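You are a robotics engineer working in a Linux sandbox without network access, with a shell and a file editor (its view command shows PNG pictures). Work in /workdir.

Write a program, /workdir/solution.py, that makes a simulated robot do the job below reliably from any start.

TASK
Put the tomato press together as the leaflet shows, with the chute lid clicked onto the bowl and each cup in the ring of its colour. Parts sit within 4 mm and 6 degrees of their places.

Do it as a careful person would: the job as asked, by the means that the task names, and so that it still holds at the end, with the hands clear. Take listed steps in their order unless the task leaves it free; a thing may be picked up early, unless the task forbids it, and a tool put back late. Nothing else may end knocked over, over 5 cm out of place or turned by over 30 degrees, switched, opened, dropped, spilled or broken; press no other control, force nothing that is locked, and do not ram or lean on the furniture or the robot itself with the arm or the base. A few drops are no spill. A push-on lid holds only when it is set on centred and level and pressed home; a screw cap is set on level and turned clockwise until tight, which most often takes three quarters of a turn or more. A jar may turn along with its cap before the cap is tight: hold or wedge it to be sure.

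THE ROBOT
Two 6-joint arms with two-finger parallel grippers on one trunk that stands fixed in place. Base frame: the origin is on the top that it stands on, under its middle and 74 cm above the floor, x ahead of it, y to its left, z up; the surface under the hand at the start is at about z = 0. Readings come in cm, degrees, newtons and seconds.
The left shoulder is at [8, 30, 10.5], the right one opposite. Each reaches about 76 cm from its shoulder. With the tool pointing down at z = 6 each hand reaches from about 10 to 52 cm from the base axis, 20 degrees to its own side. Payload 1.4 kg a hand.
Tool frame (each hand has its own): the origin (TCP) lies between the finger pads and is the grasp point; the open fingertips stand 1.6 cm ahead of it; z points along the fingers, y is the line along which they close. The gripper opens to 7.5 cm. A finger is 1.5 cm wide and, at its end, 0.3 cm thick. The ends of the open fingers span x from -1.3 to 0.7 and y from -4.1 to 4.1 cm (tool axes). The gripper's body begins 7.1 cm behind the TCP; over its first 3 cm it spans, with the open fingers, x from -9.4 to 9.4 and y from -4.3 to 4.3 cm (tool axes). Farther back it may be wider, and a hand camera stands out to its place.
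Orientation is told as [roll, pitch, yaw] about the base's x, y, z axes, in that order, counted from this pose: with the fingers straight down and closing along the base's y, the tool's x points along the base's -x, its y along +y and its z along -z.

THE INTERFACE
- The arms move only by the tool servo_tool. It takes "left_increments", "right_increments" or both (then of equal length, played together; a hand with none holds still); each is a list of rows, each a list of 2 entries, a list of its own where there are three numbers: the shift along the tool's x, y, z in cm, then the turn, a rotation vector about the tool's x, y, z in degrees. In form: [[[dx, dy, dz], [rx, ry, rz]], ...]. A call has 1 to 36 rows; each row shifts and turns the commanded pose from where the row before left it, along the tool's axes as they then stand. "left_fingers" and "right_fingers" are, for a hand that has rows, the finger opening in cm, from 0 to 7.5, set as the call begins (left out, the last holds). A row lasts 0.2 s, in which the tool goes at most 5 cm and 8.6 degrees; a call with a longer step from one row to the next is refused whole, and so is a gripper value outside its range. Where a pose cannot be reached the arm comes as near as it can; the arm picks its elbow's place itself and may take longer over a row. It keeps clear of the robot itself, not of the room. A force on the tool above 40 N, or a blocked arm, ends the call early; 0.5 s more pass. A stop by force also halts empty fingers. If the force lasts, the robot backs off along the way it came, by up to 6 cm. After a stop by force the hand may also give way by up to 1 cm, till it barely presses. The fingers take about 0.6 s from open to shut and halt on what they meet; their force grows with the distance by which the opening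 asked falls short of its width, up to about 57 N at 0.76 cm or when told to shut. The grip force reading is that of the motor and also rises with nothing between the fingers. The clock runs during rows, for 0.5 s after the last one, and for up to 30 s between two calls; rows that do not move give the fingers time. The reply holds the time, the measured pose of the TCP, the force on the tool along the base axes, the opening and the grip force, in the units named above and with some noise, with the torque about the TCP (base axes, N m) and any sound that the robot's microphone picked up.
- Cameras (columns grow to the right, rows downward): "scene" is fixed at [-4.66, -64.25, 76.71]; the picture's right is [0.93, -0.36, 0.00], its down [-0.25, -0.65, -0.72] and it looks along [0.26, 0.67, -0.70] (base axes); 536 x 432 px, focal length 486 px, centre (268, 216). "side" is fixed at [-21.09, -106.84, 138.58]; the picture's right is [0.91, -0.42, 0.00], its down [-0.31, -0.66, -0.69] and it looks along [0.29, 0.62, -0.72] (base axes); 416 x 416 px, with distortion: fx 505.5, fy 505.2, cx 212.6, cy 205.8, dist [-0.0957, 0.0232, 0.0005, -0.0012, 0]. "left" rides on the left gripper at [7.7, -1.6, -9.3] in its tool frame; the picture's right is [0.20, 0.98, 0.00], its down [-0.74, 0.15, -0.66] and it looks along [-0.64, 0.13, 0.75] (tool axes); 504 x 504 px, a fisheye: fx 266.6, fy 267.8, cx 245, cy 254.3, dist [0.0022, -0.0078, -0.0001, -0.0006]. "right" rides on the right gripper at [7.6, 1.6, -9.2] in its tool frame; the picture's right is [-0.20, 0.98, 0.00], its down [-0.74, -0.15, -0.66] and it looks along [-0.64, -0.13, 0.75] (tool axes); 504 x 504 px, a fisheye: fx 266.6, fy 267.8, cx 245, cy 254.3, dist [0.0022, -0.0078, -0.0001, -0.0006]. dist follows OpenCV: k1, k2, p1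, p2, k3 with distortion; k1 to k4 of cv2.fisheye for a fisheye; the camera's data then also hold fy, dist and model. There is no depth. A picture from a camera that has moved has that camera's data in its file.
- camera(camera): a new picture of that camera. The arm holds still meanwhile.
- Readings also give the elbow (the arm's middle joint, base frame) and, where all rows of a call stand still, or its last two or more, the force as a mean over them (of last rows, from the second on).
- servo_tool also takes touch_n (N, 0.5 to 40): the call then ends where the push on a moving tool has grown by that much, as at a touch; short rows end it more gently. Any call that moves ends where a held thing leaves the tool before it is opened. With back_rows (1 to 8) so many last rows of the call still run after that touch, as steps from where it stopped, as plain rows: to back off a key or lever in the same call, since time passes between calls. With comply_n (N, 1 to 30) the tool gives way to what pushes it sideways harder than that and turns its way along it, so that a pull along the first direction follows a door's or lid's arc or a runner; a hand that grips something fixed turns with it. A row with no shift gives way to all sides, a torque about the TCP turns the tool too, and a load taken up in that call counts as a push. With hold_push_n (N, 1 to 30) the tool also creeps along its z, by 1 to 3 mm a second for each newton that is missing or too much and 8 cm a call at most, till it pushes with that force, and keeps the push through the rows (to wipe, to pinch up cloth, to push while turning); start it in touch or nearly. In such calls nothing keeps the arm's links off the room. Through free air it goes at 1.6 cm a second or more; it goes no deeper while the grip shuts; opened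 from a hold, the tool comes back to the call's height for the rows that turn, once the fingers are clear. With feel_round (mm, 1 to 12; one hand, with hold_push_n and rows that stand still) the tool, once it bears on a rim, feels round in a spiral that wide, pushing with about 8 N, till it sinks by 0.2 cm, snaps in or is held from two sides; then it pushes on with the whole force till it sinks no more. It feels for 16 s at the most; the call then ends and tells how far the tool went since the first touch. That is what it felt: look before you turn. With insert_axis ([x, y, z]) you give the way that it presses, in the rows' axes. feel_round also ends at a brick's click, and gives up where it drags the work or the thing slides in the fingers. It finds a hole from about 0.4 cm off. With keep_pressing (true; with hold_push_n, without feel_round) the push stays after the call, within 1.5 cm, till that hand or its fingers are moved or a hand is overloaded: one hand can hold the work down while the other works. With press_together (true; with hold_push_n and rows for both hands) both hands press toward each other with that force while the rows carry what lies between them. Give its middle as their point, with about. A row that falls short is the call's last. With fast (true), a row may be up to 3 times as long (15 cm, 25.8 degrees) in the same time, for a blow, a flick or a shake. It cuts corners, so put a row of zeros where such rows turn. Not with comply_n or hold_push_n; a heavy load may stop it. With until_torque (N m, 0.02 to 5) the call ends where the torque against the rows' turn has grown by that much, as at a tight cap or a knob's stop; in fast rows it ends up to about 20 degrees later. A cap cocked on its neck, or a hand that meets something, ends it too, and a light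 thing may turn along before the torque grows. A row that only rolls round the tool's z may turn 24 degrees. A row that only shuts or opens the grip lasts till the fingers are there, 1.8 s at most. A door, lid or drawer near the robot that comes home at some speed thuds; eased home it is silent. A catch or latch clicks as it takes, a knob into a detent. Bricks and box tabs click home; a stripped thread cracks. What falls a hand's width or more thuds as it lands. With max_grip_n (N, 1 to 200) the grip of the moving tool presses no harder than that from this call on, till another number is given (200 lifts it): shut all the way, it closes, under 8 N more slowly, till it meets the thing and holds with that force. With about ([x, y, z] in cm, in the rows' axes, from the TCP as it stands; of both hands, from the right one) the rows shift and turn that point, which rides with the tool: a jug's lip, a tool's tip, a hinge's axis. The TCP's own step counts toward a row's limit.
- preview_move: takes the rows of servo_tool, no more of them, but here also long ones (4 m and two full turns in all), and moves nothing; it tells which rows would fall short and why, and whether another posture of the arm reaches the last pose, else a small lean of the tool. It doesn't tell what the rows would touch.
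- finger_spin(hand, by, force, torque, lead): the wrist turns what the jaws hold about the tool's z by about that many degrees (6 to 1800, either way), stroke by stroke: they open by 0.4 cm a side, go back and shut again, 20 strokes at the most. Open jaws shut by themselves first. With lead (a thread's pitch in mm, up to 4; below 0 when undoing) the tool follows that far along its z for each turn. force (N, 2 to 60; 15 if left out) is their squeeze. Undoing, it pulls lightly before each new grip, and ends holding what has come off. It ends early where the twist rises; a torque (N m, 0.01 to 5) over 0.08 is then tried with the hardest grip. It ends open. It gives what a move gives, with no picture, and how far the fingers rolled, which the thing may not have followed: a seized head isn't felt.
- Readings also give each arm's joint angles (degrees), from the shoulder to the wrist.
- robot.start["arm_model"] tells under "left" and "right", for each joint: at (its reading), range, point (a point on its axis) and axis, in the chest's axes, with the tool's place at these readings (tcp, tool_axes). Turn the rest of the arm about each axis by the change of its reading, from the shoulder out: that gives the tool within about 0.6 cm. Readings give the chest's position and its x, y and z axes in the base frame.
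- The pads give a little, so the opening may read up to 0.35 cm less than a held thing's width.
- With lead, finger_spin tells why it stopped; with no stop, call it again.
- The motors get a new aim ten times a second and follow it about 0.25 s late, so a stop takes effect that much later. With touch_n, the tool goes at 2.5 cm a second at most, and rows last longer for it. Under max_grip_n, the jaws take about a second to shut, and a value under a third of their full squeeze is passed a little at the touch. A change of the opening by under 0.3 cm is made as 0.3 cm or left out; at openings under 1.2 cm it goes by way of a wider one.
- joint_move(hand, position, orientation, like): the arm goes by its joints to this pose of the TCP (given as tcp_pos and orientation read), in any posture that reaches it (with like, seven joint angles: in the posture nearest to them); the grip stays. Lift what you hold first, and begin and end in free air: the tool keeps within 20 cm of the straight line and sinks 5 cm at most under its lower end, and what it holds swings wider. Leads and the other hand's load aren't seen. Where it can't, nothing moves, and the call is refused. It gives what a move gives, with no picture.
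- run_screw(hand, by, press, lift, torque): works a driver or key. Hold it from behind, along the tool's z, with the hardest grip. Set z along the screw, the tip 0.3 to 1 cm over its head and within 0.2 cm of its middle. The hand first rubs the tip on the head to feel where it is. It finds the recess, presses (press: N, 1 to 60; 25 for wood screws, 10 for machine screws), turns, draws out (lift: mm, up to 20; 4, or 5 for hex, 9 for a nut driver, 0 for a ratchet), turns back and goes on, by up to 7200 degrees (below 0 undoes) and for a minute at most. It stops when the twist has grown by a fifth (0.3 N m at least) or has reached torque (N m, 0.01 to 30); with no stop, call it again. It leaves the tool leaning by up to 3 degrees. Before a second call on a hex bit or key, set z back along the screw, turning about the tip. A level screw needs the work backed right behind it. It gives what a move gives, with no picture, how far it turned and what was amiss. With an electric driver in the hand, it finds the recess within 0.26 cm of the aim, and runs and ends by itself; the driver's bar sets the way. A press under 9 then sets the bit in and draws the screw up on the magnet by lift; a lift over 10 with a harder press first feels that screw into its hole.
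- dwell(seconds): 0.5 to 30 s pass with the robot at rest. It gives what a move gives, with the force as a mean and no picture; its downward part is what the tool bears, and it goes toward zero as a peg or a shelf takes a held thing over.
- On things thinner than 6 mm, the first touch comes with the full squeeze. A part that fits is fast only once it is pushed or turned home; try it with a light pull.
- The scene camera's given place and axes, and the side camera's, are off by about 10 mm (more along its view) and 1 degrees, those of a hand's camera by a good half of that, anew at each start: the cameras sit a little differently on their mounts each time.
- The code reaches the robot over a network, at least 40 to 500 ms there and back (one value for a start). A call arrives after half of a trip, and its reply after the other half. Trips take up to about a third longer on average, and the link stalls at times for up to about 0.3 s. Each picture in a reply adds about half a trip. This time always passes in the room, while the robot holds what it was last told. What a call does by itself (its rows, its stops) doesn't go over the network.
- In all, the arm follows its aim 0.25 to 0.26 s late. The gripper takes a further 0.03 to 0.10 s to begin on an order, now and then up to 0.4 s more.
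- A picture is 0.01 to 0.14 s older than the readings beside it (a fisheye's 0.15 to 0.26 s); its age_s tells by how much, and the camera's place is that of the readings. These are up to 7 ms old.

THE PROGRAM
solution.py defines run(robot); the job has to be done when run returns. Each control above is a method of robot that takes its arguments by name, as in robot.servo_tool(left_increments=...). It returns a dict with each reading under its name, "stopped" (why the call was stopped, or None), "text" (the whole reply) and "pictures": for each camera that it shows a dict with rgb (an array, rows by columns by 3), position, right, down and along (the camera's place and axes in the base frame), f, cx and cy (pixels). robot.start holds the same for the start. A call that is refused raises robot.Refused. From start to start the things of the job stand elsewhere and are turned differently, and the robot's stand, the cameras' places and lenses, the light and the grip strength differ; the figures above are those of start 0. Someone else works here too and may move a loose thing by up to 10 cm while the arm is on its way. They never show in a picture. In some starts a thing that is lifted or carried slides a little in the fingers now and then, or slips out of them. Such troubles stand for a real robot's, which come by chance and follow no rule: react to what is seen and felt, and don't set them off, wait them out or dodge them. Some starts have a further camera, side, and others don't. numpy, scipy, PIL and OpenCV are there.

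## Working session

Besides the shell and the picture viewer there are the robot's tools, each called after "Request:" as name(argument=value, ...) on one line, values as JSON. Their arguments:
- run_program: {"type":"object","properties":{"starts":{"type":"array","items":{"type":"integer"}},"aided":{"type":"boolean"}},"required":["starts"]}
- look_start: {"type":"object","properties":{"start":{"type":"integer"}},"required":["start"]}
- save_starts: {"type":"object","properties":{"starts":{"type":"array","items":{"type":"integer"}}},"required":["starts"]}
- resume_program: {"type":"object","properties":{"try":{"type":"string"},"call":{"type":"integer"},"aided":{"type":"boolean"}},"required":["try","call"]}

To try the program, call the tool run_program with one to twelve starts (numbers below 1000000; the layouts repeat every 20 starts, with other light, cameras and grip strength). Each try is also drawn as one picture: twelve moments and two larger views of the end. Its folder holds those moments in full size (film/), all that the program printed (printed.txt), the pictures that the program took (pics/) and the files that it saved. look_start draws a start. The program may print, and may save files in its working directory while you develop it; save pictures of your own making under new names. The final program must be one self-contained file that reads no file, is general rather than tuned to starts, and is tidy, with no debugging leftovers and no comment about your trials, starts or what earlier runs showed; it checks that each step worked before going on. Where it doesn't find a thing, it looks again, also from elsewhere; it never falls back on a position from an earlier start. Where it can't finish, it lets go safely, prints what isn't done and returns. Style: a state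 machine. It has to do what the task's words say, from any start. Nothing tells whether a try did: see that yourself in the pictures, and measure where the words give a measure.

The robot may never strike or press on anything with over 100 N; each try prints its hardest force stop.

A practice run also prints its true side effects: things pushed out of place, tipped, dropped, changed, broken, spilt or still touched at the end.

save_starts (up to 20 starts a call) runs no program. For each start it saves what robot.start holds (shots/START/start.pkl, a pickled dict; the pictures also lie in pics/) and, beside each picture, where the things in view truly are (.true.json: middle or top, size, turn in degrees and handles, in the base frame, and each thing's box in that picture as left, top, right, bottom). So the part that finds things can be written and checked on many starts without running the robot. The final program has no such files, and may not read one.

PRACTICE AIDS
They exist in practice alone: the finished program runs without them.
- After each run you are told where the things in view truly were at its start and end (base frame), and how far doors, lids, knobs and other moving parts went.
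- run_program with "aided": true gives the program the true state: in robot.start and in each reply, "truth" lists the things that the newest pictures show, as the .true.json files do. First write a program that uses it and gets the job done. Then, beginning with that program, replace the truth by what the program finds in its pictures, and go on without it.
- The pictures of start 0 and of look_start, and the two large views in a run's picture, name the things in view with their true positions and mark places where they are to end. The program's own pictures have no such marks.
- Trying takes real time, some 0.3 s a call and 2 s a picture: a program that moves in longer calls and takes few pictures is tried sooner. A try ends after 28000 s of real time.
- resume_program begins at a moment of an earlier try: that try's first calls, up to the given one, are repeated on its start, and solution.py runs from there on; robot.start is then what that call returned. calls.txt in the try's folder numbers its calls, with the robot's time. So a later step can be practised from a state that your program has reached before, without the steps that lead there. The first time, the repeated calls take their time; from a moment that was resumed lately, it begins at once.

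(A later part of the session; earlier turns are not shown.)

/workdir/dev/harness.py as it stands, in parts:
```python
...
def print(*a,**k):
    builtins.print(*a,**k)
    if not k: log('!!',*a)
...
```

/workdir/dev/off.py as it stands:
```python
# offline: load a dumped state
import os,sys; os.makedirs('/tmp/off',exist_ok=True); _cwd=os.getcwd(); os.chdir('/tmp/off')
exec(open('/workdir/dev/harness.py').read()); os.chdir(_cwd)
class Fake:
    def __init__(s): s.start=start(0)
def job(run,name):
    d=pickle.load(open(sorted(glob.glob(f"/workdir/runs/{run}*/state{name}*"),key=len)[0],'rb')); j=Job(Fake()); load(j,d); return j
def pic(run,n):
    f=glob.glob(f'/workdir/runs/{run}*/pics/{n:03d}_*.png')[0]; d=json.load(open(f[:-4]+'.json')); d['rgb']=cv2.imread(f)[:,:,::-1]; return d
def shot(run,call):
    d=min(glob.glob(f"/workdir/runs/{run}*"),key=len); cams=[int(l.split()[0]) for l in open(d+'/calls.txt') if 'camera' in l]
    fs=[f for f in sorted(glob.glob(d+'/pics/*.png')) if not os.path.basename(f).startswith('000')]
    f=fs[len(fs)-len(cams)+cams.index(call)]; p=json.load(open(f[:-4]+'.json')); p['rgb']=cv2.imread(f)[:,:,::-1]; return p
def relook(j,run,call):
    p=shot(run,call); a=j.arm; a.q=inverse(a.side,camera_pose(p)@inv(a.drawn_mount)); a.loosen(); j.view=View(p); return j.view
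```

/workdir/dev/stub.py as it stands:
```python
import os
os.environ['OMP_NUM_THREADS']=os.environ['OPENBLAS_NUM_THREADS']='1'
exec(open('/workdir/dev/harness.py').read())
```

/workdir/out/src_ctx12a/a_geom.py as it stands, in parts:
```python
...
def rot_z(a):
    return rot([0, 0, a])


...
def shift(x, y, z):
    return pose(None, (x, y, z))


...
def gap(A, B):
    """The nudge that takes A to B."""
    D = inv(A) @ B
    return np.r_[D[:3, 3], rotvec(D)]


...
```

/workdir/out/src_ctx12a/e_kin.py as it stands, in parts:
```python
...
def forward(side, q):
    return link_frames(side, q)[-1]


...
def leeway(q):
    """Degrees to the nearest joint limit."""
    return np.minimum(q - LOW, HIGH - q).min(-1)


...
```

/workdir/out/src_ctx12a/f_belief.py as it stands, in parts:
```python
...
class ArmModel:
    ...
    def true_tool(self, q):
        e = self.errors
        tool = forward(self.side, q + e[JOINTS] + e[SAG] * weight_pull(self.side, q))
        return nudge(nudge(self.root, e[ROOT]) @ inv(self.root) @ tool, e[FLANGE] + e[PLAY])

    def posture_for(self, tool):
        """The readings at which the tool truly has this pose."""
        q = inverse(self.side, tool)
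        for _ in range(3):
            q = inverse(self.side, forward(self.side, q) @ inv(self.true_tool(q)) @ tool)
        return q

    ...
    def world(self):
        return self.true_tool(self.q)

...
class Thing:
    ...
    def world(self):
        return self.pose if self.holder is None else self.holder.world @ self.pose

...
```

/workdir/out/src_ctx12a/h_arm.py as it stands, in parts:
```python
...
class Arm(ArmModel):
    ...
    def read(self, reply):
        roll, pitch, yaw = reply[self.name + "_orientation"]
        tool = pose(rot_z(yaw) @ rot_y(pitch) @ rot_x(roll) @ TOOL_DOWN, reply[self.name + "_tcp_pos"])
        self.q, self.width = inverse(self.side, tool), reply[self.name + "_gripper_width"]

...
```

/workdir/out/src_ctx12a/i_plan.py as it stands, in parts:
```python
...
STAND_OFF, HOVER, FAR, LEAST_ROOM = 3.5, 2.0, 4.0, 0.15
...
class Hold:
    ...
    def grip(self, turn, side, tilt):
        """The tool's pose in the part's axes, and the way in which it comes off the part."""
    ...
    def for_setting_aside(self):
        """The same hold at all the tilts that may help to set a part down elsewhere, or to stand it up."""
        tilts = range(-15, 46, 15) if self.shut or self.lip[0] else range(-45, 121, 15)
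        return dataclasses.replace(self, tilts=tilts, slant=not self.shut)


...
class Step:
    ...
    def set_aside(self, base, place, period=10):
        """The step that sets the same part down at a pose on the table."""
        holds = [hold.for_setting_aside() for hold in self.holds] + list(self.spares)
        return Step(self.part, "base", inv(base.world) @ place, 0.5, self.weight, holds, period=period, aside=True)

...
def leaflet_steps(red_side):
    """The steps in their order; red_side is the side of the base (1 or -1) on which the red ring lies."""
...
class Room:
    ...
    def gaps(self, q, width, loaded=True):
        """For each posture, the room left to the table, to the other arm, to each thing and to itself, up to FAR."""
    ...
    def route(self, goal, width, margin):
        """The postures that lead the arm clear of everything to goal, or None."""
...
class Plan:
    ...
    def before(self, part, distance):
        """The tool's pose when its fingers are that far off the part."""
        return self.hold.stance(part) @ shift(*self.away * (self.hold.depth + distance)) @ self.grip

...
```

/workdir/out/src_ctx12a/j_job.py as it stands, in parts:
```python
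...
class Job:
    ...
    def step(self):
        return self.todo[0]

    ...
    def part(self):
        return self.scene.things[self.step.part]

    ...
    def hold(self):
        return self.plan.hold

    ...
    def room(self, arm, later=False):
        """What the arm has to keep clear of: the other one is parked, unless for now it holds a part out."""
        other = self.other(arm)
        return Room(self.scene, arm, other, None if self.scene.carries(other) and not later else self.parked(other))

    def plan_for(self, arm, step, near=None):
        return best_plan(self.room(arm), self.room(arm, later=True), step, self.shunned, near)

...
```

Request:
run_program(starts=[110,111,112,113,114,115,116,117,118,119])

```text
start 110: the program ran to its end; ended at 617 s after 228 calls; force stops 0; side effects: none; picture: runs/045_start110/film.png
truly, at the start (base frame, cm): tomato press base middle [38.2, -26.2, 7.5], turned -86.0 degrees; green skin cup middle [35.7, -43.9, 3.9], turned 93.0 degrees; red sauce cup middle [13.1, -59.6, 3.5], turned -35.0 degrees; press bowl middle [40.0, 11.8, 3.5], turned -84.0 degrees; shaft seal middle [30.2, -7.7, 1.0], turned 89.0 degrees; wiper cage middle [42.1, -5.1, 3.6], turned 30.0 degrees; sieve basket middle [25.0, 11.8, 4.2], turned -84.0 degrees; press auger middle [33.9, -59.1, 4.1], turned 136.0 degrees; feed funnel middle [52.3, -62.9, 2.2], turned 31.0 degrees; tomato pusher middle [23.7, -0.1, 4.4], turned -40.0 degrees; chute lid middle [46.9, -47.8, 4.7], turned -86.0 degrees; white drying tray middle [40.6, -55.6, 0.6], turned -86.0 degrees; green drying tray middle [34.6, 4.0, 0.6], turned -84.0 degrees
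truly, at the end (base frame, cm): tomato press base middle [38.2, -26.2, 7.5], turned -86.0 degrees; green skin cup middle [31.5, -20.9, 4.0], turned 129.0 degrees; red sauce cup middle [32.2, -32.2, 4.0], turned 71.0 degrees; press bowl middle [40.7, -26.0, 13.1], turned -86.0 degrees; shaft seal middle [41.1, -26.0, 11.1], turned 46.0 degrees; wiper cage middle [41.0, -26.0, 13.7], turned 35.0 degrees; sieve basket middle [41.1, -26.0, 14.3], turned -135.0 degrees; press auger middle [41.2, -26.0, 15.6], turned -146.0 degrees; feed funnel middle [41.1, -26.0, 24.5], turned 49.0 degrees; tomato pusher middle [41.0, -26.0, 23.7], turned -128.0 degrees; chute lid middle [41.1, -26.0, 19.7], turned -66.0 degrees; white drying tray middle [40.6, -55.6, 0.6], turned -86.0 degrees; green drying tray middle [34.6, 4.0, 0.6], turned -84.0 degrees
The press is put together.

start 111: the program ran to its end; ended at 559 s after 225 calls; force stops 0; side effects: none; picture: runs/045_start111/film.png
truly, at the start (base frame, cm): tomato press base middle [31.8, 8.9, 7.5], turned -88.0 degrees; green skin cup middle [24.1, -12.7, 3.9], turned -88.0 degrees; red sauce cup middle [24.5, -22.7, 3.9], turned -88.0 degrees; press bowl middle [37.3, 46.1, 3.5], turned -88.0 degrees; shaft seal middle [27.8, 28.1, 1.0], turned -178.0 degrees; wiper cage middle [38.7, 30.5, 3.6], turned -88.0 degrees; sieve basket middle [22.3, 47.2, 4.2], turned -88.0 degrees; press auger middle [28.4, -34.7, 4.1], turned 31.0 degrees; feed funnel middle [43.5, -33.2, 2.2], turned -50.0 degrees; tomato pusher middle [20.3, 36.7, 4.4], turned 81.0 degrees; chute lid middle [39.5, -14.7, 4.7], turned -88.0 degrees; white drying tray middle [33.0, -22.3, 0.6], turned -88.0 degrees;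 green drying tray middle [31.4, 38.7, 0.6], turned -88.0 degrees; press leaflet middle [60.6, 4.1, 13.3], turned -86.0 degrees
truly, at the end (base frame, cm): tomato press base middle [31.8, 8.9, 7.5], turned -88.0 degrees; green skin cup middle [25.1, 14.4, 4.0], turned -81.0 degrees; red sauce cup middle [25.6, 3.0, 4.0], turned -111.0 degrees; press bowl middle [34.3, 9.0, 13.1], turned -87.0 degrees; shaft seal middle [34.8, 9.1, 11.1], turned -105.0 degrees; wiper cage middle [34.7, 9.0, 13.7], turned -87.0 degrees; sieve basket middle [34.8, 9.2, 14.3], turned 133.0 degrees; press auger middle [34.8, 9.1, 15.6], turned 33.0 degrees; feed funnel middle [34.8, 9.0, 24.5], turned -55.0 degrees; tomato pusher middle [34.6, 9.0, 23.7], turned -45.0 degrees; chute lid middle [34.7, 9.0, 19.7], turned -69.0 degrees; green drying tray middle [31.4, 38.7, 0.6], turned -88.0 degrees; white drying tray middle [33.0, -22.3, 0.6], turned -88.0 degrees
The press is put together.

start 112: the program ran to its end; ended at 632 s after 259 calls; force stops 0; side effects: none; picture: runs/045_start112/film.png
truly, at the start (base frame, cm): tomato press base middle [27.0, 18.9, 7.5], turned -87.0 degrees; green skin cup middle [29.2, -3.6, 3.9], turned -137.0 degrees; red sauce cup middle [31.8, -15.5, 3.9], turned -77.0 degrees; press bowl middle [37.6, 55.9, 3.5], turned -86.0 degrees; shaft seal middle [23.9, 40.0, 1.0], turned 170.0 degrees; wiper cage middle [35.4, 40.8, 3.6], turned -23.0 degrees; sieve basket middle [22.6, 56.5, 4.2], turned -86.0 degrees; press auger middle [29.5, -24.5, 4.1], turned -82.0 degrees; feed funnel middle [46.2, -23.6, 2.2], turned -5.0 degrees; tomato pusher middle [21.1, 47.5, 4.4], turned -78.0 degrees; chute lid middle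 [42.6, -7.3, 4.7], turned 5.0 degrees; white drying tray middle [36.6, -13.4, 0.6], turned -82.0 degrees; press leaflet middle [60.4, 20.6, 13.3], turned -86.0 degrees; green drying tray middle [31.9, 48.3, 0.6], turned -86.0 degrees
truly, at the end (base frame, cm): tomato press base middle [27.0, 18.9, 7.5], turned -87.0 degrees; green skin cup middle [20.3, 24.3, 4.0], turned -149.0 degrees; red sauce cup middle [20.9, 12.9, 4.0], turned -69.0 degrees; press bowl middle [29.7, 19.1, 13.1], turned -88.0 degrees; shaft seal middle [30.1, 19.1, 11.1], turned 47.0 degrees; wiper cage middle [30.1, 19.0, 13.7], turned -88.0 degrees; sieve basket middle [30.2, 18.9, 14.3], turned -165.0 degrees; press auger middle [30.1, 19.1, 15.6], turned -86.0 degrees; feed funnel middle [30.0, 19.2, 24.5], turned 105.0 degrees; tomato pusher middle [30.1, 19.2, 23.7], turned 135.0 degrees; chute lid middle [30.1, 19.1, 19.7], turned 4.0 degrees; green drying tray middle [31.9, 48.3, 0.6], turned -86.0 degrees; white drying tray middle [36.6, -13.4, 0.6], turned -82.0 degrees; press leaflet middle [60.4, 20.6, 13.3], turned -86.0 degrees
lid: it doesn't go onto its seat
The press is put together.

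start 113: the program ran to its end; ended at 775 s after 260 calls; force stops 0; side effects: none; picture: runs/045_start113/film.png
truly, at the start (base frame, cm): tomato press base middle [32.0, 8.5, 7.5], turned -87.0 degrees; green skin cup middle [24.1, -13.2, 3.9], turned -81.0 degrees; red sauce cup middle [25.7, -23.1, 3.9], turned -81.0 degrees; press bowl middle [36.4, 48.3, 3.5], turned -87.0 degrees; shaft seal middle [22.4, 30.3, 1.0], turned -87.0 degrees; wiper cage middle [33.2, 30.8, 3.6], turned -123.0 degrees; sieve basket middle [21.0, 52.0, 4.2], turned -2.0 degrees; press auger middle [25.1, -35.5, 4.1], turned -171.0 degrees; feed funnel middle [38.6, -28.3, 2.2], turned -65.0 degrees; tomato pusher middle [20.3, 37.6, 4.4], turned 137.0 degrees; chute lid middle [39.7, -13.4, 4.7], turned -81.0 degrees; white drying tray middle [34.1, -21.8, 0.6], turned -81.0 degrees; green drying tray middle [30.7, 40.8, 0.6], turned -87.0 degrees; press leaflet middle [60.1, 15.8, 13.3], turned -90.0 degrees
truly, at the end (base frame, cm): tomato press base middle [32.0, 8.5, 7.5], turned -87.0 degrees; green skin cup middle [25.2, 13.9, 4.0], turned -56.0 degrees; red sauce cup middle [26.0, 2.5, 4.0], turned -101.0 degrees; press bowl middle [34.6, 8.5, 13.1], turned -87.0 degrees; shaft seal middle [35.0, 8.6, 11.1], turned 166.0 degrees; wiper cage middle [35.0, 8.5, 13.7], turned -148.0 degrees; sieve basket middle [35.1, 8.7, 14.3], turned -129.0 degrees; press auger middle [35.0, 8.6, 15.6], turned -27.0 degrees; feed funnel middle [35.0, 8.6, 24.5], turned -58.0 degrees; tomato pusher middle [35.0, 8.7, 23.7], turned 10.0 degrees; chute lid middle [35.0, 8.6, 19.7], turned -74.0 degrees; white drying tray middle [34.1, -21.8, 0.6], turned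 -81.0 degrees; green drying tray middle [30.7, 40.8, 0.6], turned -87.0 degrees; press leaflet middle [60.1, 15.8, 13.3], turned -90.0 degrees
seal: it left the fingers over its seat
seal: it isn't plainly seen on its seat
The press is put together.

start 114: the program ran to its end; ended at 695 s after 246 calls; force stops 0; side effects: none; picture: runs/045_start114/film.png
truly, at the start (base frame, cm): tomato press base middle [33.9, -21.2, 7.5], turned -87.0 degrees; green skin cup middle [24.7, -45.6, 3.9], turned -76.0 degrees; red sauce cup middle [30.1, -64.8, 3.9], turned -64.0 degrees; press bowl middle [38.1, 16.4, 3.5], turned -89.0 degrees; shaft seal middle [28.6, 0.2, 1.0], turned 30.0 degrees; wiper cage middle [39.2, 0.8, 3.6], turned -89.0 degrees; sieve basket middle [23.1, 17.8, 4.2], turned -89.0 degrees; press auger middle [7.4, -59.5, 3.7], turned 38.0 degrees; feed funnel middle [41.9, -57.5, 2.2], turned -83.0 degrees; tomato pusher middle [19.8, 7.6, 4.4], turned 166.0 degrees; chute lid middle [40.1, -44.5, 4.7], turned -76.0 degrees; white drying tray middle [35.3, -53.3, 0.6], turned -76.0 degrees; green drying tray middle [32.1, 9.1, 0.6], turned -89.0 degrees
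truly, at the end (base frame, cm): tomato press base middle [33.9, -21.2, 7.5], turned -87.0 degrees; green skin cup middle [27.3, -15.6, 4.0], turned 0.0 degrees; red sauce cup middle [27.8, -27.1, 4.0], turned 44.0 degrees; press bowl middle [36.6, -21.1, 13.1], turned -88.0 degrees; shaft seal middle [37.0, -21.0, 11.1], turned 35.0 degrees; wiper cage middle [37.1, -21.1, 13.7], turned -88.0 degrees; sieve basket middle [37.1, -21.1, 14.3], turned -162.0 degrees; press auger middle [36.9, -21.0, 15.6], turned 153.0 degrees; feed funnel middle [37.0, -21.1, 24.5], turned -31.0 degrees; tomato pusher middle [37.0, -21.1, 23.7], turned 102.0 degrees; chute lid middle [37.0, -21.1, 19.7], turned -34.0 degrees; white drying tray middle [35.3, -53.3, 0.6], turned -76.0 degrees; press leaflet middle [59.4, -20.3, 13.3], turned -91.0 degrees; green drying tray middle [32.1, 9.1, 0.6], turned -89.0 degrees
seal: it isn't in the fingers
The press is put together.

start 115: the program ran to its end; ended at 576 s after 233 calls; force stops 0; side effects: none; picture: runs/045_start115/film.png
truly, at the start (base frame, cm): tomato press base middle [33.2, 18.8, 7.5], turned -86.0 degrees; green skin cup middle [25.7, -1.4, 3.9], turned -141.0 degrees; red sauce cup middle [17.9, -15.3, 3.5], turned 68.0 degrees; press bowl middle [37.2, 57.0, 3.5], turned -86.0 degrees; shaft seal middle [23.4, 36.0, 1.0], turned -50.0 degrees; wiper cage middle [41.2, 40.6, 3.6], turned 173.0 degrees; sieve basket middle [22.1, 57.6, 4.2], turned -86.0 degrees; press auger middle [28.7, -16.2, 4.1], turned 75.0 degrees; feed funnel middle [40.0, -21.2, 2.2], turned -92.0 degrees; tomato pusher middle [24.6, 46.7, 4.4], turned -84.0 degrees; chute lid middle [42.5, -3.4, 4.7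], turned -82.0 degrees; white drying tray middle [36.8, -11.7, 0.6], turned -82.0 degrees; press leaflet middle [60.4, 20.5, 13.3], turned -86.0 degrees; green drying tray middle [31.5, 49.4, 0.6], turned -86.0 degrees
truly, at the end (base frame, cm): tomato press base middle [33.2, 18.8, 7.5], turned -86.0 degrees; green skin cup middle [26.5, 24.1, 4.0], turned -138.0 degrees; red sauce cup middle [27.3, 12.7, 4.0], turned 142.0 degrees; press bowl middle [35.8, 18.9, 13.1], turned -86.0 degrees; shaft seal middle [36.1, 19.0, 11.1], turned 7.0 degrees; wiper cage middle [36.2, 19.0, 13.7], turned 153.0 degrees; sieve basket middle [36.0, 19.0, 14.3], turned -166.0 degrees; press auger middle [36.3, 19.0, 15.6], turned 155.0 degrees; feed funnel middle [36.2, 19.0, 24.5], turned -70.0 degrees; tomato pusher middle [36.2, 19.0, 23.7], turned 144.0 degrees; chute lid middle [36.3, 19.0, 19.7], turned -65.0 degrees; green drying tray middle [31.5, 49.4, 0.6], turned -86.0 degrees; press leaflet middle [60.4, 20.5, 13.3], turned -86.0 degrees; white drying tray middle [36.8, -11.7, 0.6], turned -82.0 degrees
The press is put together.

start 116: the program ran to its end; ended at 547 s after 226 calls; force stops 0; side effects: none; picture: runs/045_start116/film.png
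truly, at the start (base frame, cm): tomato press base middle [38.2, -26.2, 7.5], turned -86.0 degrees; green skin cup middle [35.3, -46.2, 3.9], turned 172.0 degrees; red sauce cup middle [12.5, -56.9, 3.5], turned 176.0 degrees; press bowl middle [43.1, 13.3, 3.6], turned -131.0 degrees; shaft seal middle [35.1, -8.8, 1.0], turned 90.0 degrees; wiper cage middle [44.4, -4.6, 3.6], turned -86.0 degrees; sieve basket middle [27.6, 11.5, 4.2], turned -86.0 degrees; press auger middle [33.2, -69.3, 4.1], turned -10.0 degrees; feed funnel middle [45.0, -66.0, 2.2], turned 86.0 degrees; tomato pusher middle [27.9, -8.7, 4.4], turned 48.0 degrees; chute lid middle [47.5, -48.7, 4.7], turned -85.0 degrees; green drying tray middle [36.9, 3.3, 0.6], turned -86.0 degrees; white drying tray middle [41.4, -56.7, 0.6], turned -85.0 degrees
truly, at the end (base frame, cm): tomato press base middle [38.2, -26.2, 7.5], turned -86.0 degrees; green skin cup middle [31.5, -20.9, 4.0], turned -156.0 degrees; red sauce cup middle [32.2, -32.4, 4.0], turned -80.0 degrees; press bowl middle [40.7, -26.0, 13.1], turned -86.0 degrees; shaft seal middle [41.2, -26.0, 11.1], turned 127.0 degrees; wiper cage middle [41.2, -26.0, 13.7], turned -86.0 degrees; sieve basket middle [41.2, -25.9, 14.3], turned -136.0 degrees; press auger middle [41.2, -26.0, 15.6], turned 35.0 degrees; feed funnel middle [41.2, -25.9, 24.5], turned 131.0 degrees; tomato pusher middle [41.3, -25.9, 23.7], turned 67.0 degrees; chute lid middle [41.2, -25.9, 19.7], turned -59.0 degrees; white drying tray middle [41.4, -56.7, 0.6], turned -85.0 degrees; green drying tray middle [36.9, 3.3, 0.6], turned -86.0 degrees; press leaflet middle [65.2, -25.9, 13.3], turned -90.0 degrees
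The press is put together.

start 117: the program ran to its end; ended at 628 s after 239 calls; force stops 0; side effects: none; picture: runs/045_start117/film.png
truly, at the start (base frame, cm): tomato press base middle [35.4, 13.9, 7.5], turned -89.0 degrees; green skin cup middle [26.0, -4.6, 3.9], turned 27.0 degrees; red sauce cup middle [26.5, -22.7, 3.9], turned 179.0 degrees; press bowl middle [37.9, 52.4, 3.5], turned -84.0 degrees; shaft seal middle [28.6, 30.3, 1.0], turned -107.0 degrees; wiper cage middle [39.4, 35.4, 3.6], turned -86.0 degrees; sieve basket middle [20.8, 53.7, 4.2], turned -26.0 degrees; press auger middle [17.5, -20.9, 3.7], turned -87.0 degrees; feed funnel middle [41.2, -24.2, 2.2], turned -137.0 degrees; tomato pusher middle [23.2, 41.2, 4.4], turned -86.0 degrees; chute lid middle [41.9, -7.8, 4.7], turned -86.0 degrees; white drying tray middle [35.6, -15.6, 0.6], turned -86.0 degrees; green drying tray middle [31.9, 43.3, 0.6], turned -86.0 degrees; press leaflet middle [60.6, 16.1, 13.3], turned -87.0 degrees
truly, at the end (base frame, cm): tomato press base middle [35.4, 13.9, 7.5], turned -89.0 degrees; green skin cup middle [28.8, 19.6, 4.0], turned 40.0 degrees; red sauce cup middle [29.2, 8.0, 4.0], turned 166.0 degrees; press bowl middle [37.9, 14.0, 13.1], turned -89.0 degrees; shaft seal middle [38.4, 14.0, 11.1], turned -43.0 degrees; wiper cage middle [38.4, 14.0, 13.7], turned -150.0 degrees; sieve basket middle [38.5, 14.1, 14.3], turned -85.0 degrees; press auger middle [38.5, 14.0, 15.6], turned -27.0 degrees; feed funnel middle [38.3, 14.1, 24.5], turned -117.0 degrees; tomato pusher middle [38.2, 14.0, 23.7], turned 139.0 degrees; chute lid middle [38.4, 14.1, 19.7], turned -77.0 degrees; green drying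 tray middle [31.9, 43.3, 0.6], turned -86.0 degrees; white drying tray middle [35.6, -15.6, 0.6], turned -86.0 degrees; press leaflet middle [60.6, 16.1, 13.3], turned -87.0 degrees
sieve: it isn't where it was
The press is put together.

start 118: the program ran to its end; ended at 553 s after 225 calls; force stops 0; side effects: none; picture: runs/045_start118/film.png
truly, at the start (base frame, cm): tomato press base middle [33.3, 18.6, 7.5], turned -87.0 degrees; green skin cup middle [26.9, -1.4, 3.9], turned -104.0 degrees; red sauce cup middle [27.0, -13.2, 3.9], turned -85.0 degrees; press bowl middle [35.3, 55.8, 3.5], turned -8.0 degrees; shaft seal middle [22.2, 38.0, 1.0], turned -88.0 degrees; wiper cage middle [32.8, 39.8, 3.6], turned 101.0 degrees; sieve basket middle [21.6, 56.8, 4.2], turned -88.0 degrees; press auger middle [8.7, -9.0, 3.7], turned -107.0 degrees; feed funnel middle [40.9, -23.1, 2.2], turned -162.0 degrees; tomato pusher middle [21.9, 46.4, 4.4], turned -88.0 degrees; chute lid middle [41.6, -4.4, 4.7], turned -85.0 degrees; green drying tray middle [30.7, 48.3, 0.6], turned -88.0 degrees; white drying tray middle [35.5, -12.4, 0.6], turned -85.0 degrees
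truly, at the end (base frame, cm): tomato press base middle [33.3, 18.6, 7.5], turned -87.0 degrees; green skin cup middle [26.7, 23.9, 4.0], turned -93.0 degrees; red sauce cup middle [27.2, 12.6, 4.0], turned -92.0 degrees; press bowl middle [35.9, 18.7, 13.1], turned -87.0 degrees; shaft seal middle [36.3, 18.7, 11.1], turned -28.0 degrees; wiper cage middle [36.4, 18.7, 13.7], turned 93.0 degrees; sieve basket middle [36.2, 18.8, 14.3], turned 160.0 degrees; press auger middle [36.3, 18.7, 15.6], turned -28.0 degrees; feed funnel middle [36.3, 18.8, 24.5], turned -139.0 degrees; tomato pusher middle [36.4, 18.7, 23.7], turned 133.0 degrees; chute lid middle [36.3, 18.7, 19.7], turned -66.0 degrees; green drying tray middle [30.7, 48.3, 0.6], turned -88.0 degrees; white drying tray middle [35.5, -12.4, 0.6], turned -85.0 degrees; press leaflet middle [58.6, 30.6, 13.3], turned -87.0 degrees
The press is put together.

start 119: the program ran to its end; ended at 404 s after 151 calls; force stops 0; side effects: none; picture: runs/045_start119/film.png
truly, at the start (base frame, cm): tomato press base middle [33.2, 8.8, 7.5], turned -86.0 degrees; green skin cup middle [26.2, -15.4, 3.9], turned -83.0 degrees; red sauce cup middle [30.4, -30.6, 3.9], turned 72.0 degrees; press bowl middle [37.6, 45.9, 3.5], turned -86.0 degrees; shaft seal middle [28.4, 25.3, 1.0], turned -175.0 degrees; wiper cage middle [39.4, 30.4, 3.6], turned -86.0 degrees; sieve basket middle [21.3, 49.1, 4.2], turned -111.0 degrees; press auger middle [16.2, -27.7, 3.7], turned -110.0 degrees; feed funnel middle [43.6, -31.1, 2.2], turned -83.0 degrees; tomato pusher middle [23.2, 36.2, 4.4], turned -86.0 degrees; chute lid middle [41.7, -16.0, 4.7], turned -83.0 degrees; white drying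 tray middle [35.9, -24.2, 0.6], turned -83.0 degrees; green drying tray middle [31.9, 38.3, 0.6], turned -86.0 degrees; press leaflet middle [59.3, 8.9, 13.3], turned -90.0 degrees
truly, at the end (base frame, cm): tomato press base middle [33.2, 8.8, 7.5], turned -86.0 degrees; green skin cup middle [26.4, 14.2, 4.0], turned -72.0 degrees; red sauce cup middle [27.2, 2.7, 4.0], turned 85.0 degrees; press bowl middle [35.8, 9.1, 13.1], turned -87.0 degrees; shaft seal middle [36.2, 9.0, 11.1], turned -119.0 degrees; wiper cage middle [36.2, 9.1, 13.7], turned -147.0 degrees; sieve basket middle [36.3, 9.0, 14.3], turned 111.0 degrees; press auger middle [16.2, -27.7, 3.7], turned -110.0 degrees; feed funnel middle [43.6, -31.1, 2.2], turned -83.0 degrees; tomato pusher middle [23.2, 36.1, 4.4], turned -86.0 degrees; chute lid middle [41.7, -16.0, 4.7], turned -83.0 degrees; white drying tray middle [35.9, -24.2, 0.6], turned -83.0 degrees; green drying tray middle [31.9, 38.3, 0.6], turned -86.0 degrees; press leaflet middle [59.3, 8.9, 13.3], turned -90.0 degrees
auger: no grip takes it from where it is to its seat
Not put in place: auger, lid, funnel, pusher.
```

```bash
cd /workdir && cp dev/stub.py solution.py && echo '{}' > dev/cfg.json
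```

```text
(no output)
```

Request:
run_program(starts=[119])

```text
start 119: the program ran to its end; ended at 761 s after 281 calls; force stops 0; side effects: none; picture: runs/046_start119/film.png
truly, at the start (base frame, cm): tomato press base middle [33.2, 8.8, 7.5], turned -86.0 degrees; green skin cup middle [26.2, -15.4, 3.9], turned -83.0 degrees; red sauce cup middle [30.4, -30.6, 3.9], turned 72.0 degrees; press bowl middle [37.6, 45.9, 3.5], turned -86.0 degrees; shaft seal middle [28.4, 25.3, 1.0], turned -175.0 degrees; wiper cage middle [39.4, 30.4, 3.6], turned -86.0 degrees; sieve basket middle [21.3, 49.1, 4.2], turned -111.0 degrees; press auger middle [16.2, -27.7, 3.7], turned -110.0 degrees; feed funnel middle [43.6, -31.1, 2.2], turned -83.0 degrees; tomato pusher middle [23.2, 36.2, 4.4], turned -86.0 degrees; chute lid middle [41.7, -16.0, 4.7], turned -83.0 degrees; white drying tray middle [35.9, -24.2, 0.6], turned -83.0 degrees; green drying tray middle [31.9, 38.3, 0.6], turned -86.0 degrees; press leaflet middle [59.3, 8.9, 13.3], turned -90.0 degrees
truly, at the end (base frame, cm): tomato press base middle [33.2, 8.8, 7.5], turned -86.0 degrees; green skin cup middle [26.5, 14.2, 4.0], turned -70.0 degrees; red sauce cup middle [27.2, 2.8, 4.0], turned 88.0 degrees; press bowl middle [35.8, 9.0, 13.1], turned -87.0 degrees; shaft seal middle [36.2, 9.1, 11.1], turned -105.0 degrees; wiper cage middle [36.2, 9.0, 13.7], turned -147.0 degrees; sieve basket middle [36.2, 8.9, 14.3], turned 113.0 degrees; press auger middle [36.2, 9.0, 15.6], turned -146.0 degrees; feed funnel middle [36.2, 9.1, 24.5], turned -77.0 degrees; tomato pusher middle [36.2, 9.1, 23.7], turned -119.0 degrees; chute lid middle [36.2, 9.1, 19.7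], turned -62.0 degrees; white drying tray middle [35.9, -24.2, 0.6], turned -83.0 degrees; green drying tray middle [31.9, 38.3, 0.6], turned -86.0 degrees
seal: it left the fingers over its seat
seal: it isn't plainly seen on its seat
auger: no grip takes it from where it is to its seat
The press is put together.
```

```bash
cd /workdir && awk '/^choose.* auger/{p=1} /^choose.* lid/{p=0} p' runs/046_start119/log.txt | grep -v "move#" | cut -c1-150 | head -30; ls runs/046_start119/state1[4-9]*
```

```text
choose #167 auger 797s
!! auger: no grip takes it from where it is to its seat
relay #167 auger 797s
reach #167 auger aside 815s
  look46#171 r True auger 0.67/128 d0.13 a0.3
  plan right tilt 15 drop 0.0 cost 7.3
grasp #172 auger aside 848s
  look47#174 r True auger 0.66/134 d0.15 a0.4
    fingers 0.00 -> 1.51 54.8
  look48#179 r True auger 0.70/116 d0.12 a0.6
     inhand -0.09 0.19 0.02 0.68 0.42 -0.06 | off seat 11.87 -14.35 2.02 tilt 1.0 yaw 156.3
carry #179 auger aside 866s
  look49#181 r True auger 0.76/116 d0.07 a0.3; base 0.88/139 d0.14 a0.2; lid 0.75/159 d0.24 a0.5
     inhand -0.09 0.18 0.08 0.38 0.35 -0.50 | off seat 0.21 0.00 2.42 tilt 0.6 yaw 120.0
  plan right tilt 15 drop 0.0 cost 7.3
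enter #181 auger aside 878s
  look50#183 r True auger 0.77/117 d0.02 a0.2; base 0.90/137 d0.14 a0.1; lid 0.75/149 d0.11 a0.2
     inhand -0.09 0.18 0.09 0.26 0.33 -0.64 | off seat 0.03 0.13 1.33 tilt 0.6 yaw 119.7
lower #186 auger aside 893s
release #187 auger aside 896s
    fingers 3.52 -> 3.49 0.1
check #189 auger aside 899s
    find funnel  False 
  look51#190 r True auger 0.76/132 d0.30 a0.3; base 0.87/142 d0.22 a0.2; funnel 0.28/17 d0.34 a0.5 MISS; lid 0.80/127 d0.09 a0.2
tick_off #190 auger aside 902s
choose #190 auger 902s
  plan left tilt 30 drop 0.0 cost 4.0
reach #190 auger 904s
  look52#194 l True auger 0.71/153 d0.14 a0.1; base 0.73/43 d0.15 a0.1; funnel 0.62/93 d0.04 a0.0; lid 0.70/149 d0.10 a0.1
  plan left tilt 30 drop 0.0 cost 4.4
runs/046_start119/state141_lower.pkl
runs/046_start119/state143_release.pkl
runs/046_start119/state145_check.pkl
runs/046_start119/state146_choose.pkl
runs/046_start119/state146_reach.pkl
runs/046_start119/state146_tick_off.pkl
runs/046_start119/state149_grasp.pkl
runs/046_start119/state156_carry.pkl
runs/046_start119/state159_enter.pkl
runs/046_start119/state163_lower.pkl
runs/046_start119/state164_release.pkl
runs/046_start119/state166_check.pkl
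runs/046_start119/state167_choose.pkl
runs/046_start119/state167_reach.pkl
runs/046_start119/state167_relay.pkl
runs/046_start119/state167_tick_off.pkl
runs/046_start119/state172_grasp.pkl
runs/046_start119/state179_carry.pkl
runs/046_start119/state181_enter.pkl
runs/046_start119/state186_lower.pkl
runs/046_start119/state187_release.pkl
runs/046_start119/state189_check.pkl
runs/046_start119/state190_choose.pkl
runs/046_start119/state190_reach.pkl
runs/046_start119/state190_tick_off.pkl
runs/046_start119/state194_grasp.pkl
```

```bash
cd /workdir && cat > dev/t57.py <<'E'
# feasibility map of taking a standing part near the right shoulder (any set-aside hold), with the route
exec(open('/workdir/dev/off.py').read())
name=sys.argv[1]
j=job('046_start119','167_relay'); sc=j.scene
S={s.part:s for s in leaflet_steps(1)}; j.todo=[S[name]]; part=j.part
print('auger est',sc.things['auger'].world[:3,3].round(2),{n:a.q.round() for n,a in j.arms.items()})
if name!='auger': sc.things['auger'].pose=None
arm=j.arms['right']; step=j.step.set_aside(sc.base,shift(30,-8,0.3))
for n in ('lid','funnel','pusher'):
    if n!=name: sc.things[n].pose=None
for r in np.arange(7,15.1,1):
    row=''
    for b in range(-60,91,15):
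        part.holder=None; part.pose=shift(*(np.array([6,-30,0])+rot_z(b)[:,0]*r))
        p=j.plan_for(arm,step)
        if not p: row+='    .   '; continue
        ok=j.room(arm).route(arm.posture_for(p.before(part,STAND_OFF)),p.hold.width+p.hold.gape,1.0)
        row+=f' {p.choice[2]:3d}/{p.cost:2.0f}'+(' ' if ok else '!')
    print(f'{r:4.1f}',row,flush=True)
E
export OMP_NUM_THREADS=1 OPENBLAS_NUM_THREADS=1; time python dev/t57.py auger; ls runs/045_start119/pics/*.png | tail -3; tail -3 runs/045_start119/calls.txt; ls runs/045_start119/film
```

```text
auger est [ 16.85 -28.28   0.02] {'left': array([38.,  8., 71., 74., 84., -4.]), 'right': array([-35., -27., 100.,  85.,  90.,   0.])}
 7.0     .       .       .       .       .       .       .       .       .       .       .   
 8.0     .       .       .       .       .       .       .       .       .       .       .   
 9.0     .       .       .       .       .       .       .       .       .       .    -15/ 6 
10.0     .       .       .       .       .       .       .       .    -15/ 6  -15/ 6  -15/ 6 
11.0  -15/ 6    0/ 7     .       .       .    -15/ 5  -15/ 5  -15/ 5  -15/ 5  -15/ 5  -15/ 5 
12.0    0/ 5  -15/ 5  -15/ 5  -15/ 5  -15/ 5  -15/ 5  -15/ 5  -15/ 5  -15/ 5  -15/ 5    0/ 5 
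13.0    0/ 5    0/ 5    0/ 5    0/ 5    0/ 5    0/ 5    0/ 5    0/ 5    0/ 4    0/ 5    0/ 5 
14.0    0/ 4    0/ 4    0/ 4    0/ 4    0/ 4    0/ 4    0/ 4    0/ 4    0/ 4    0/ 4    0/ 4 
15.0    0/ 4    0/ 4    0/ 4    0/ 4    0/ 4    0/ 4    0/ 4    0/ 4    0/ 4    0/ 4    0/ 4 
runs/045_start119/pics/172_left.png
runs/045_start119/pics/178_left.png
runs/045_start119/pics/181_left.png
149 382.2 s camera
150 403.9 s servo_tool
151 404.1 s camera
00_0s.png
01_31s.png
02_70s.png
03_87s.png
04_106s.png
05_136s.png
06_169s.png
07_205s.png
08_247s.png
09_279s.png
10_344s.png
11_404s.png
real	1m31.691s
user	1m30.897s
sys	0m0.612s
```

View /workdir/runs/045_start119/film.png

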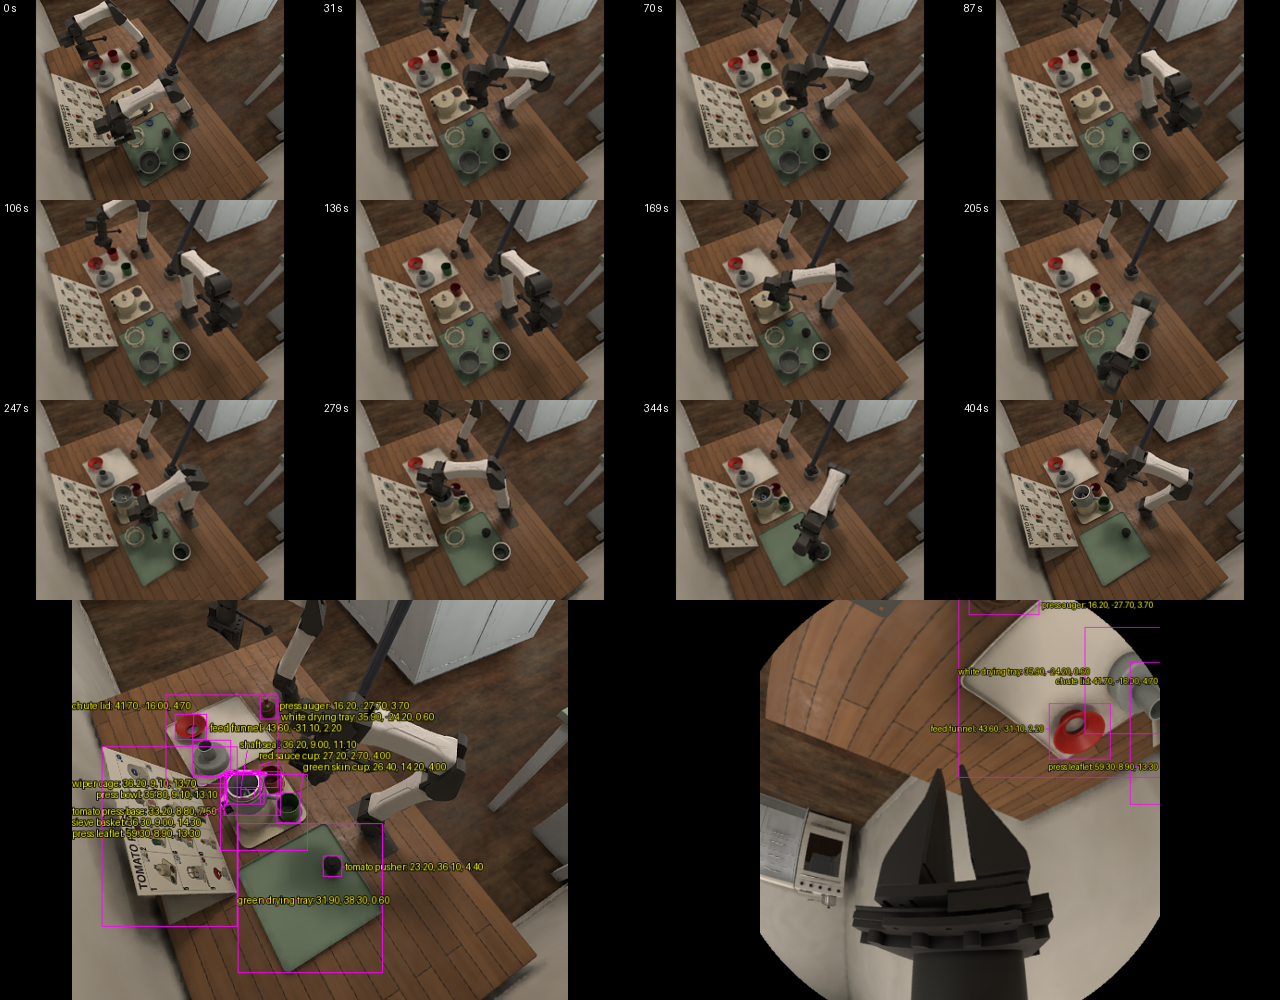

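```bash
cd /workdir && cat > dev/t58.py <<'E'
# best slack (joint leeway, self gap) over finely sampled grips for a part near the right shoulder
exec(open('/workdir/dev/off.py').read())
j=job('046_start119','167_relay'); sc=j.scene
S={s.part:s for s in leaflet_steps(1)}; j.todo=[S['auger']]; part=j.part
for n in ('lid','funnel','pusher'): sc.things[n].pose=None
h0=S['auger'].holds[0].for_setting_aside()
print('tool error of right arm',gap(forward(-1,j.arms['right'].q),j.arms['right'].world).round(1))
for an,tilts,askews in (('right',range(-45,31,5),(0,)),('right',range(-45,31,5),(-12,12)),('left',range(30,100,10),(0,))):
  arm=j.arms[an]; print(an,askews)
  for r in (7,8,9,10,11):
    part.holder=None; part.pose=shift(*(np.array([6,-30,0])+rot_z(10)[:,0]*r)); room=j.room(arm); best=[]
    for askew in askews:
      hold=dataclasses.replace(h0,askew=askew)
      for tilt in tilts:
        T=np.arange(0,360,5)
        grips,aways=(np.array(v) for v in zip(*(hold.grip(t,1,tilt) for t in T)))
        backs=np.array([[shift(*a*d) for d in (0,hold.depth,hold.depth+STAND_OFF)] for a in aways])
        tools=part.world@backs@grips[:,None]; q=arm.posture_for(tools)
        ok=(norm((arm.true_tool(q)-tools)[...,:3,3],axis=-1)<.1).all(1); lee=leeway(q).min(1)
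        for k in np.flatnonzero(ok&(lee>1)):
            g=room.gaps(q[k],hold.width+hold.gape,False).min(0)
            best.append((round(min(g[1],g[-1]),2),tilt,int(T[k]),askew,round(lee[k],1),g[[0,1,-1]].round(1),round(g[2:-1].min(),2),q[k,0].round()))
    best=sorted((b for b in best if b[6]>.15),key=lambda b:-b[0]); print(' r',r,*best[:1])
E
export OMP_NUM_THREADS=1 OPENBLAS_NUM_THREADS=1; time python dev/t58.py | sed 's/np.float64//g; s/array//g'
```

```text
tool error of right arm [-0.3  0.3  0.5  1.7  2.6 -0.5]
right (0,)
 r 7
 r 8
 r 9 ((-0.35), -5, 350, 0, (1.0), ([ 4. ,  4. , -0.4]), (0.8), ([  3., -31., 141.,  73.,  86.,  14.]))
 r 10 ((3.21), -5, 325, 0, (1.2), ([4. , 4. , 3.2]), (0.8), ([ -6., -32., 141.,  73.,  85.,  30.]))
 r 11 ((4.0), -10, 320, 0, (1.7), ([4., 4., 4.]), (0.75), ([-10., -25., 139.,  72.,  83.,  31.]))
right (-12, 12)
 r 7
 r 8
 r 9
 r 10 ((1.06), 0, 355, 12, (1.0), ([4. , 4. , 1.1]), (0.39), ([ 21., -29., 139.,  73.,  98.,  27.]))
 r 11 ((3.49), 0, 340, 12, (1.3), ([4. , 4. , 3.5]), (0.39), ([ 15., -26., 137.,  73.,  97.,  36.]))
left (0,)
 r 7 ((-2.84), 90, 260, 0, (10.3), ([-4.5, -2.8,  4. ]), (0.23), ([ 74.,  43., 113., -63.,  62.,   4.]))
 r 8 ((-2.05), 60, 220, 0, (14.0), ([ 2.2, -2.1,  4. ]), (0.46), ([ 69.,  57.,  46.,  49.,  32., -51.]))
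 r 9 ((-1.23), 60, 220, 0, (8.6), ([ 2.2, -1.2,  4. ]), (0.46), ([ 68.,  59.,  44.,  52.,  31., -53.]))
 r 10 ((-0.09), 70, 220, 0, (6.0), ([-0.2, -0.1,  4. ]), (0.46), ([ 65.,  55.,  57.,  35.,  22., -48.]))
 r 11 ((0.73), 70, 220, 0, (5.7), ([-0.2,  0.7,  4. ]), (0.46), ([ 64.,  57.,  54.,  38.,  21., -50.]))
real	0m19.728s
user	0m19.578s
sys	0m0.153s
```

```bash
cd /workdir; ls; wc -l src/*; cat dev/cfg.json; head -30 solution.py
```

```text
dev
out
pics
runs
shots
solution.py
src
start0
    97 src/a_geom.py
   258 src/b_shapes.py
   214 src/c_vision.py
    86 src/d_parts.py
    99 src/e_kin.py
   183 src/f_belief.py
   310 src/g_scene.py
   157 src/h_arm.py
   331 src/i_plan.py
   595 src/j_job.py
  2330 total
{}
import os
os.environ['OMP_NUM_THREADS']=os.environ['OPENBLAS_NUM_THREADS']='1'
exec(open('/workdir/dev/harness.py').read())
```

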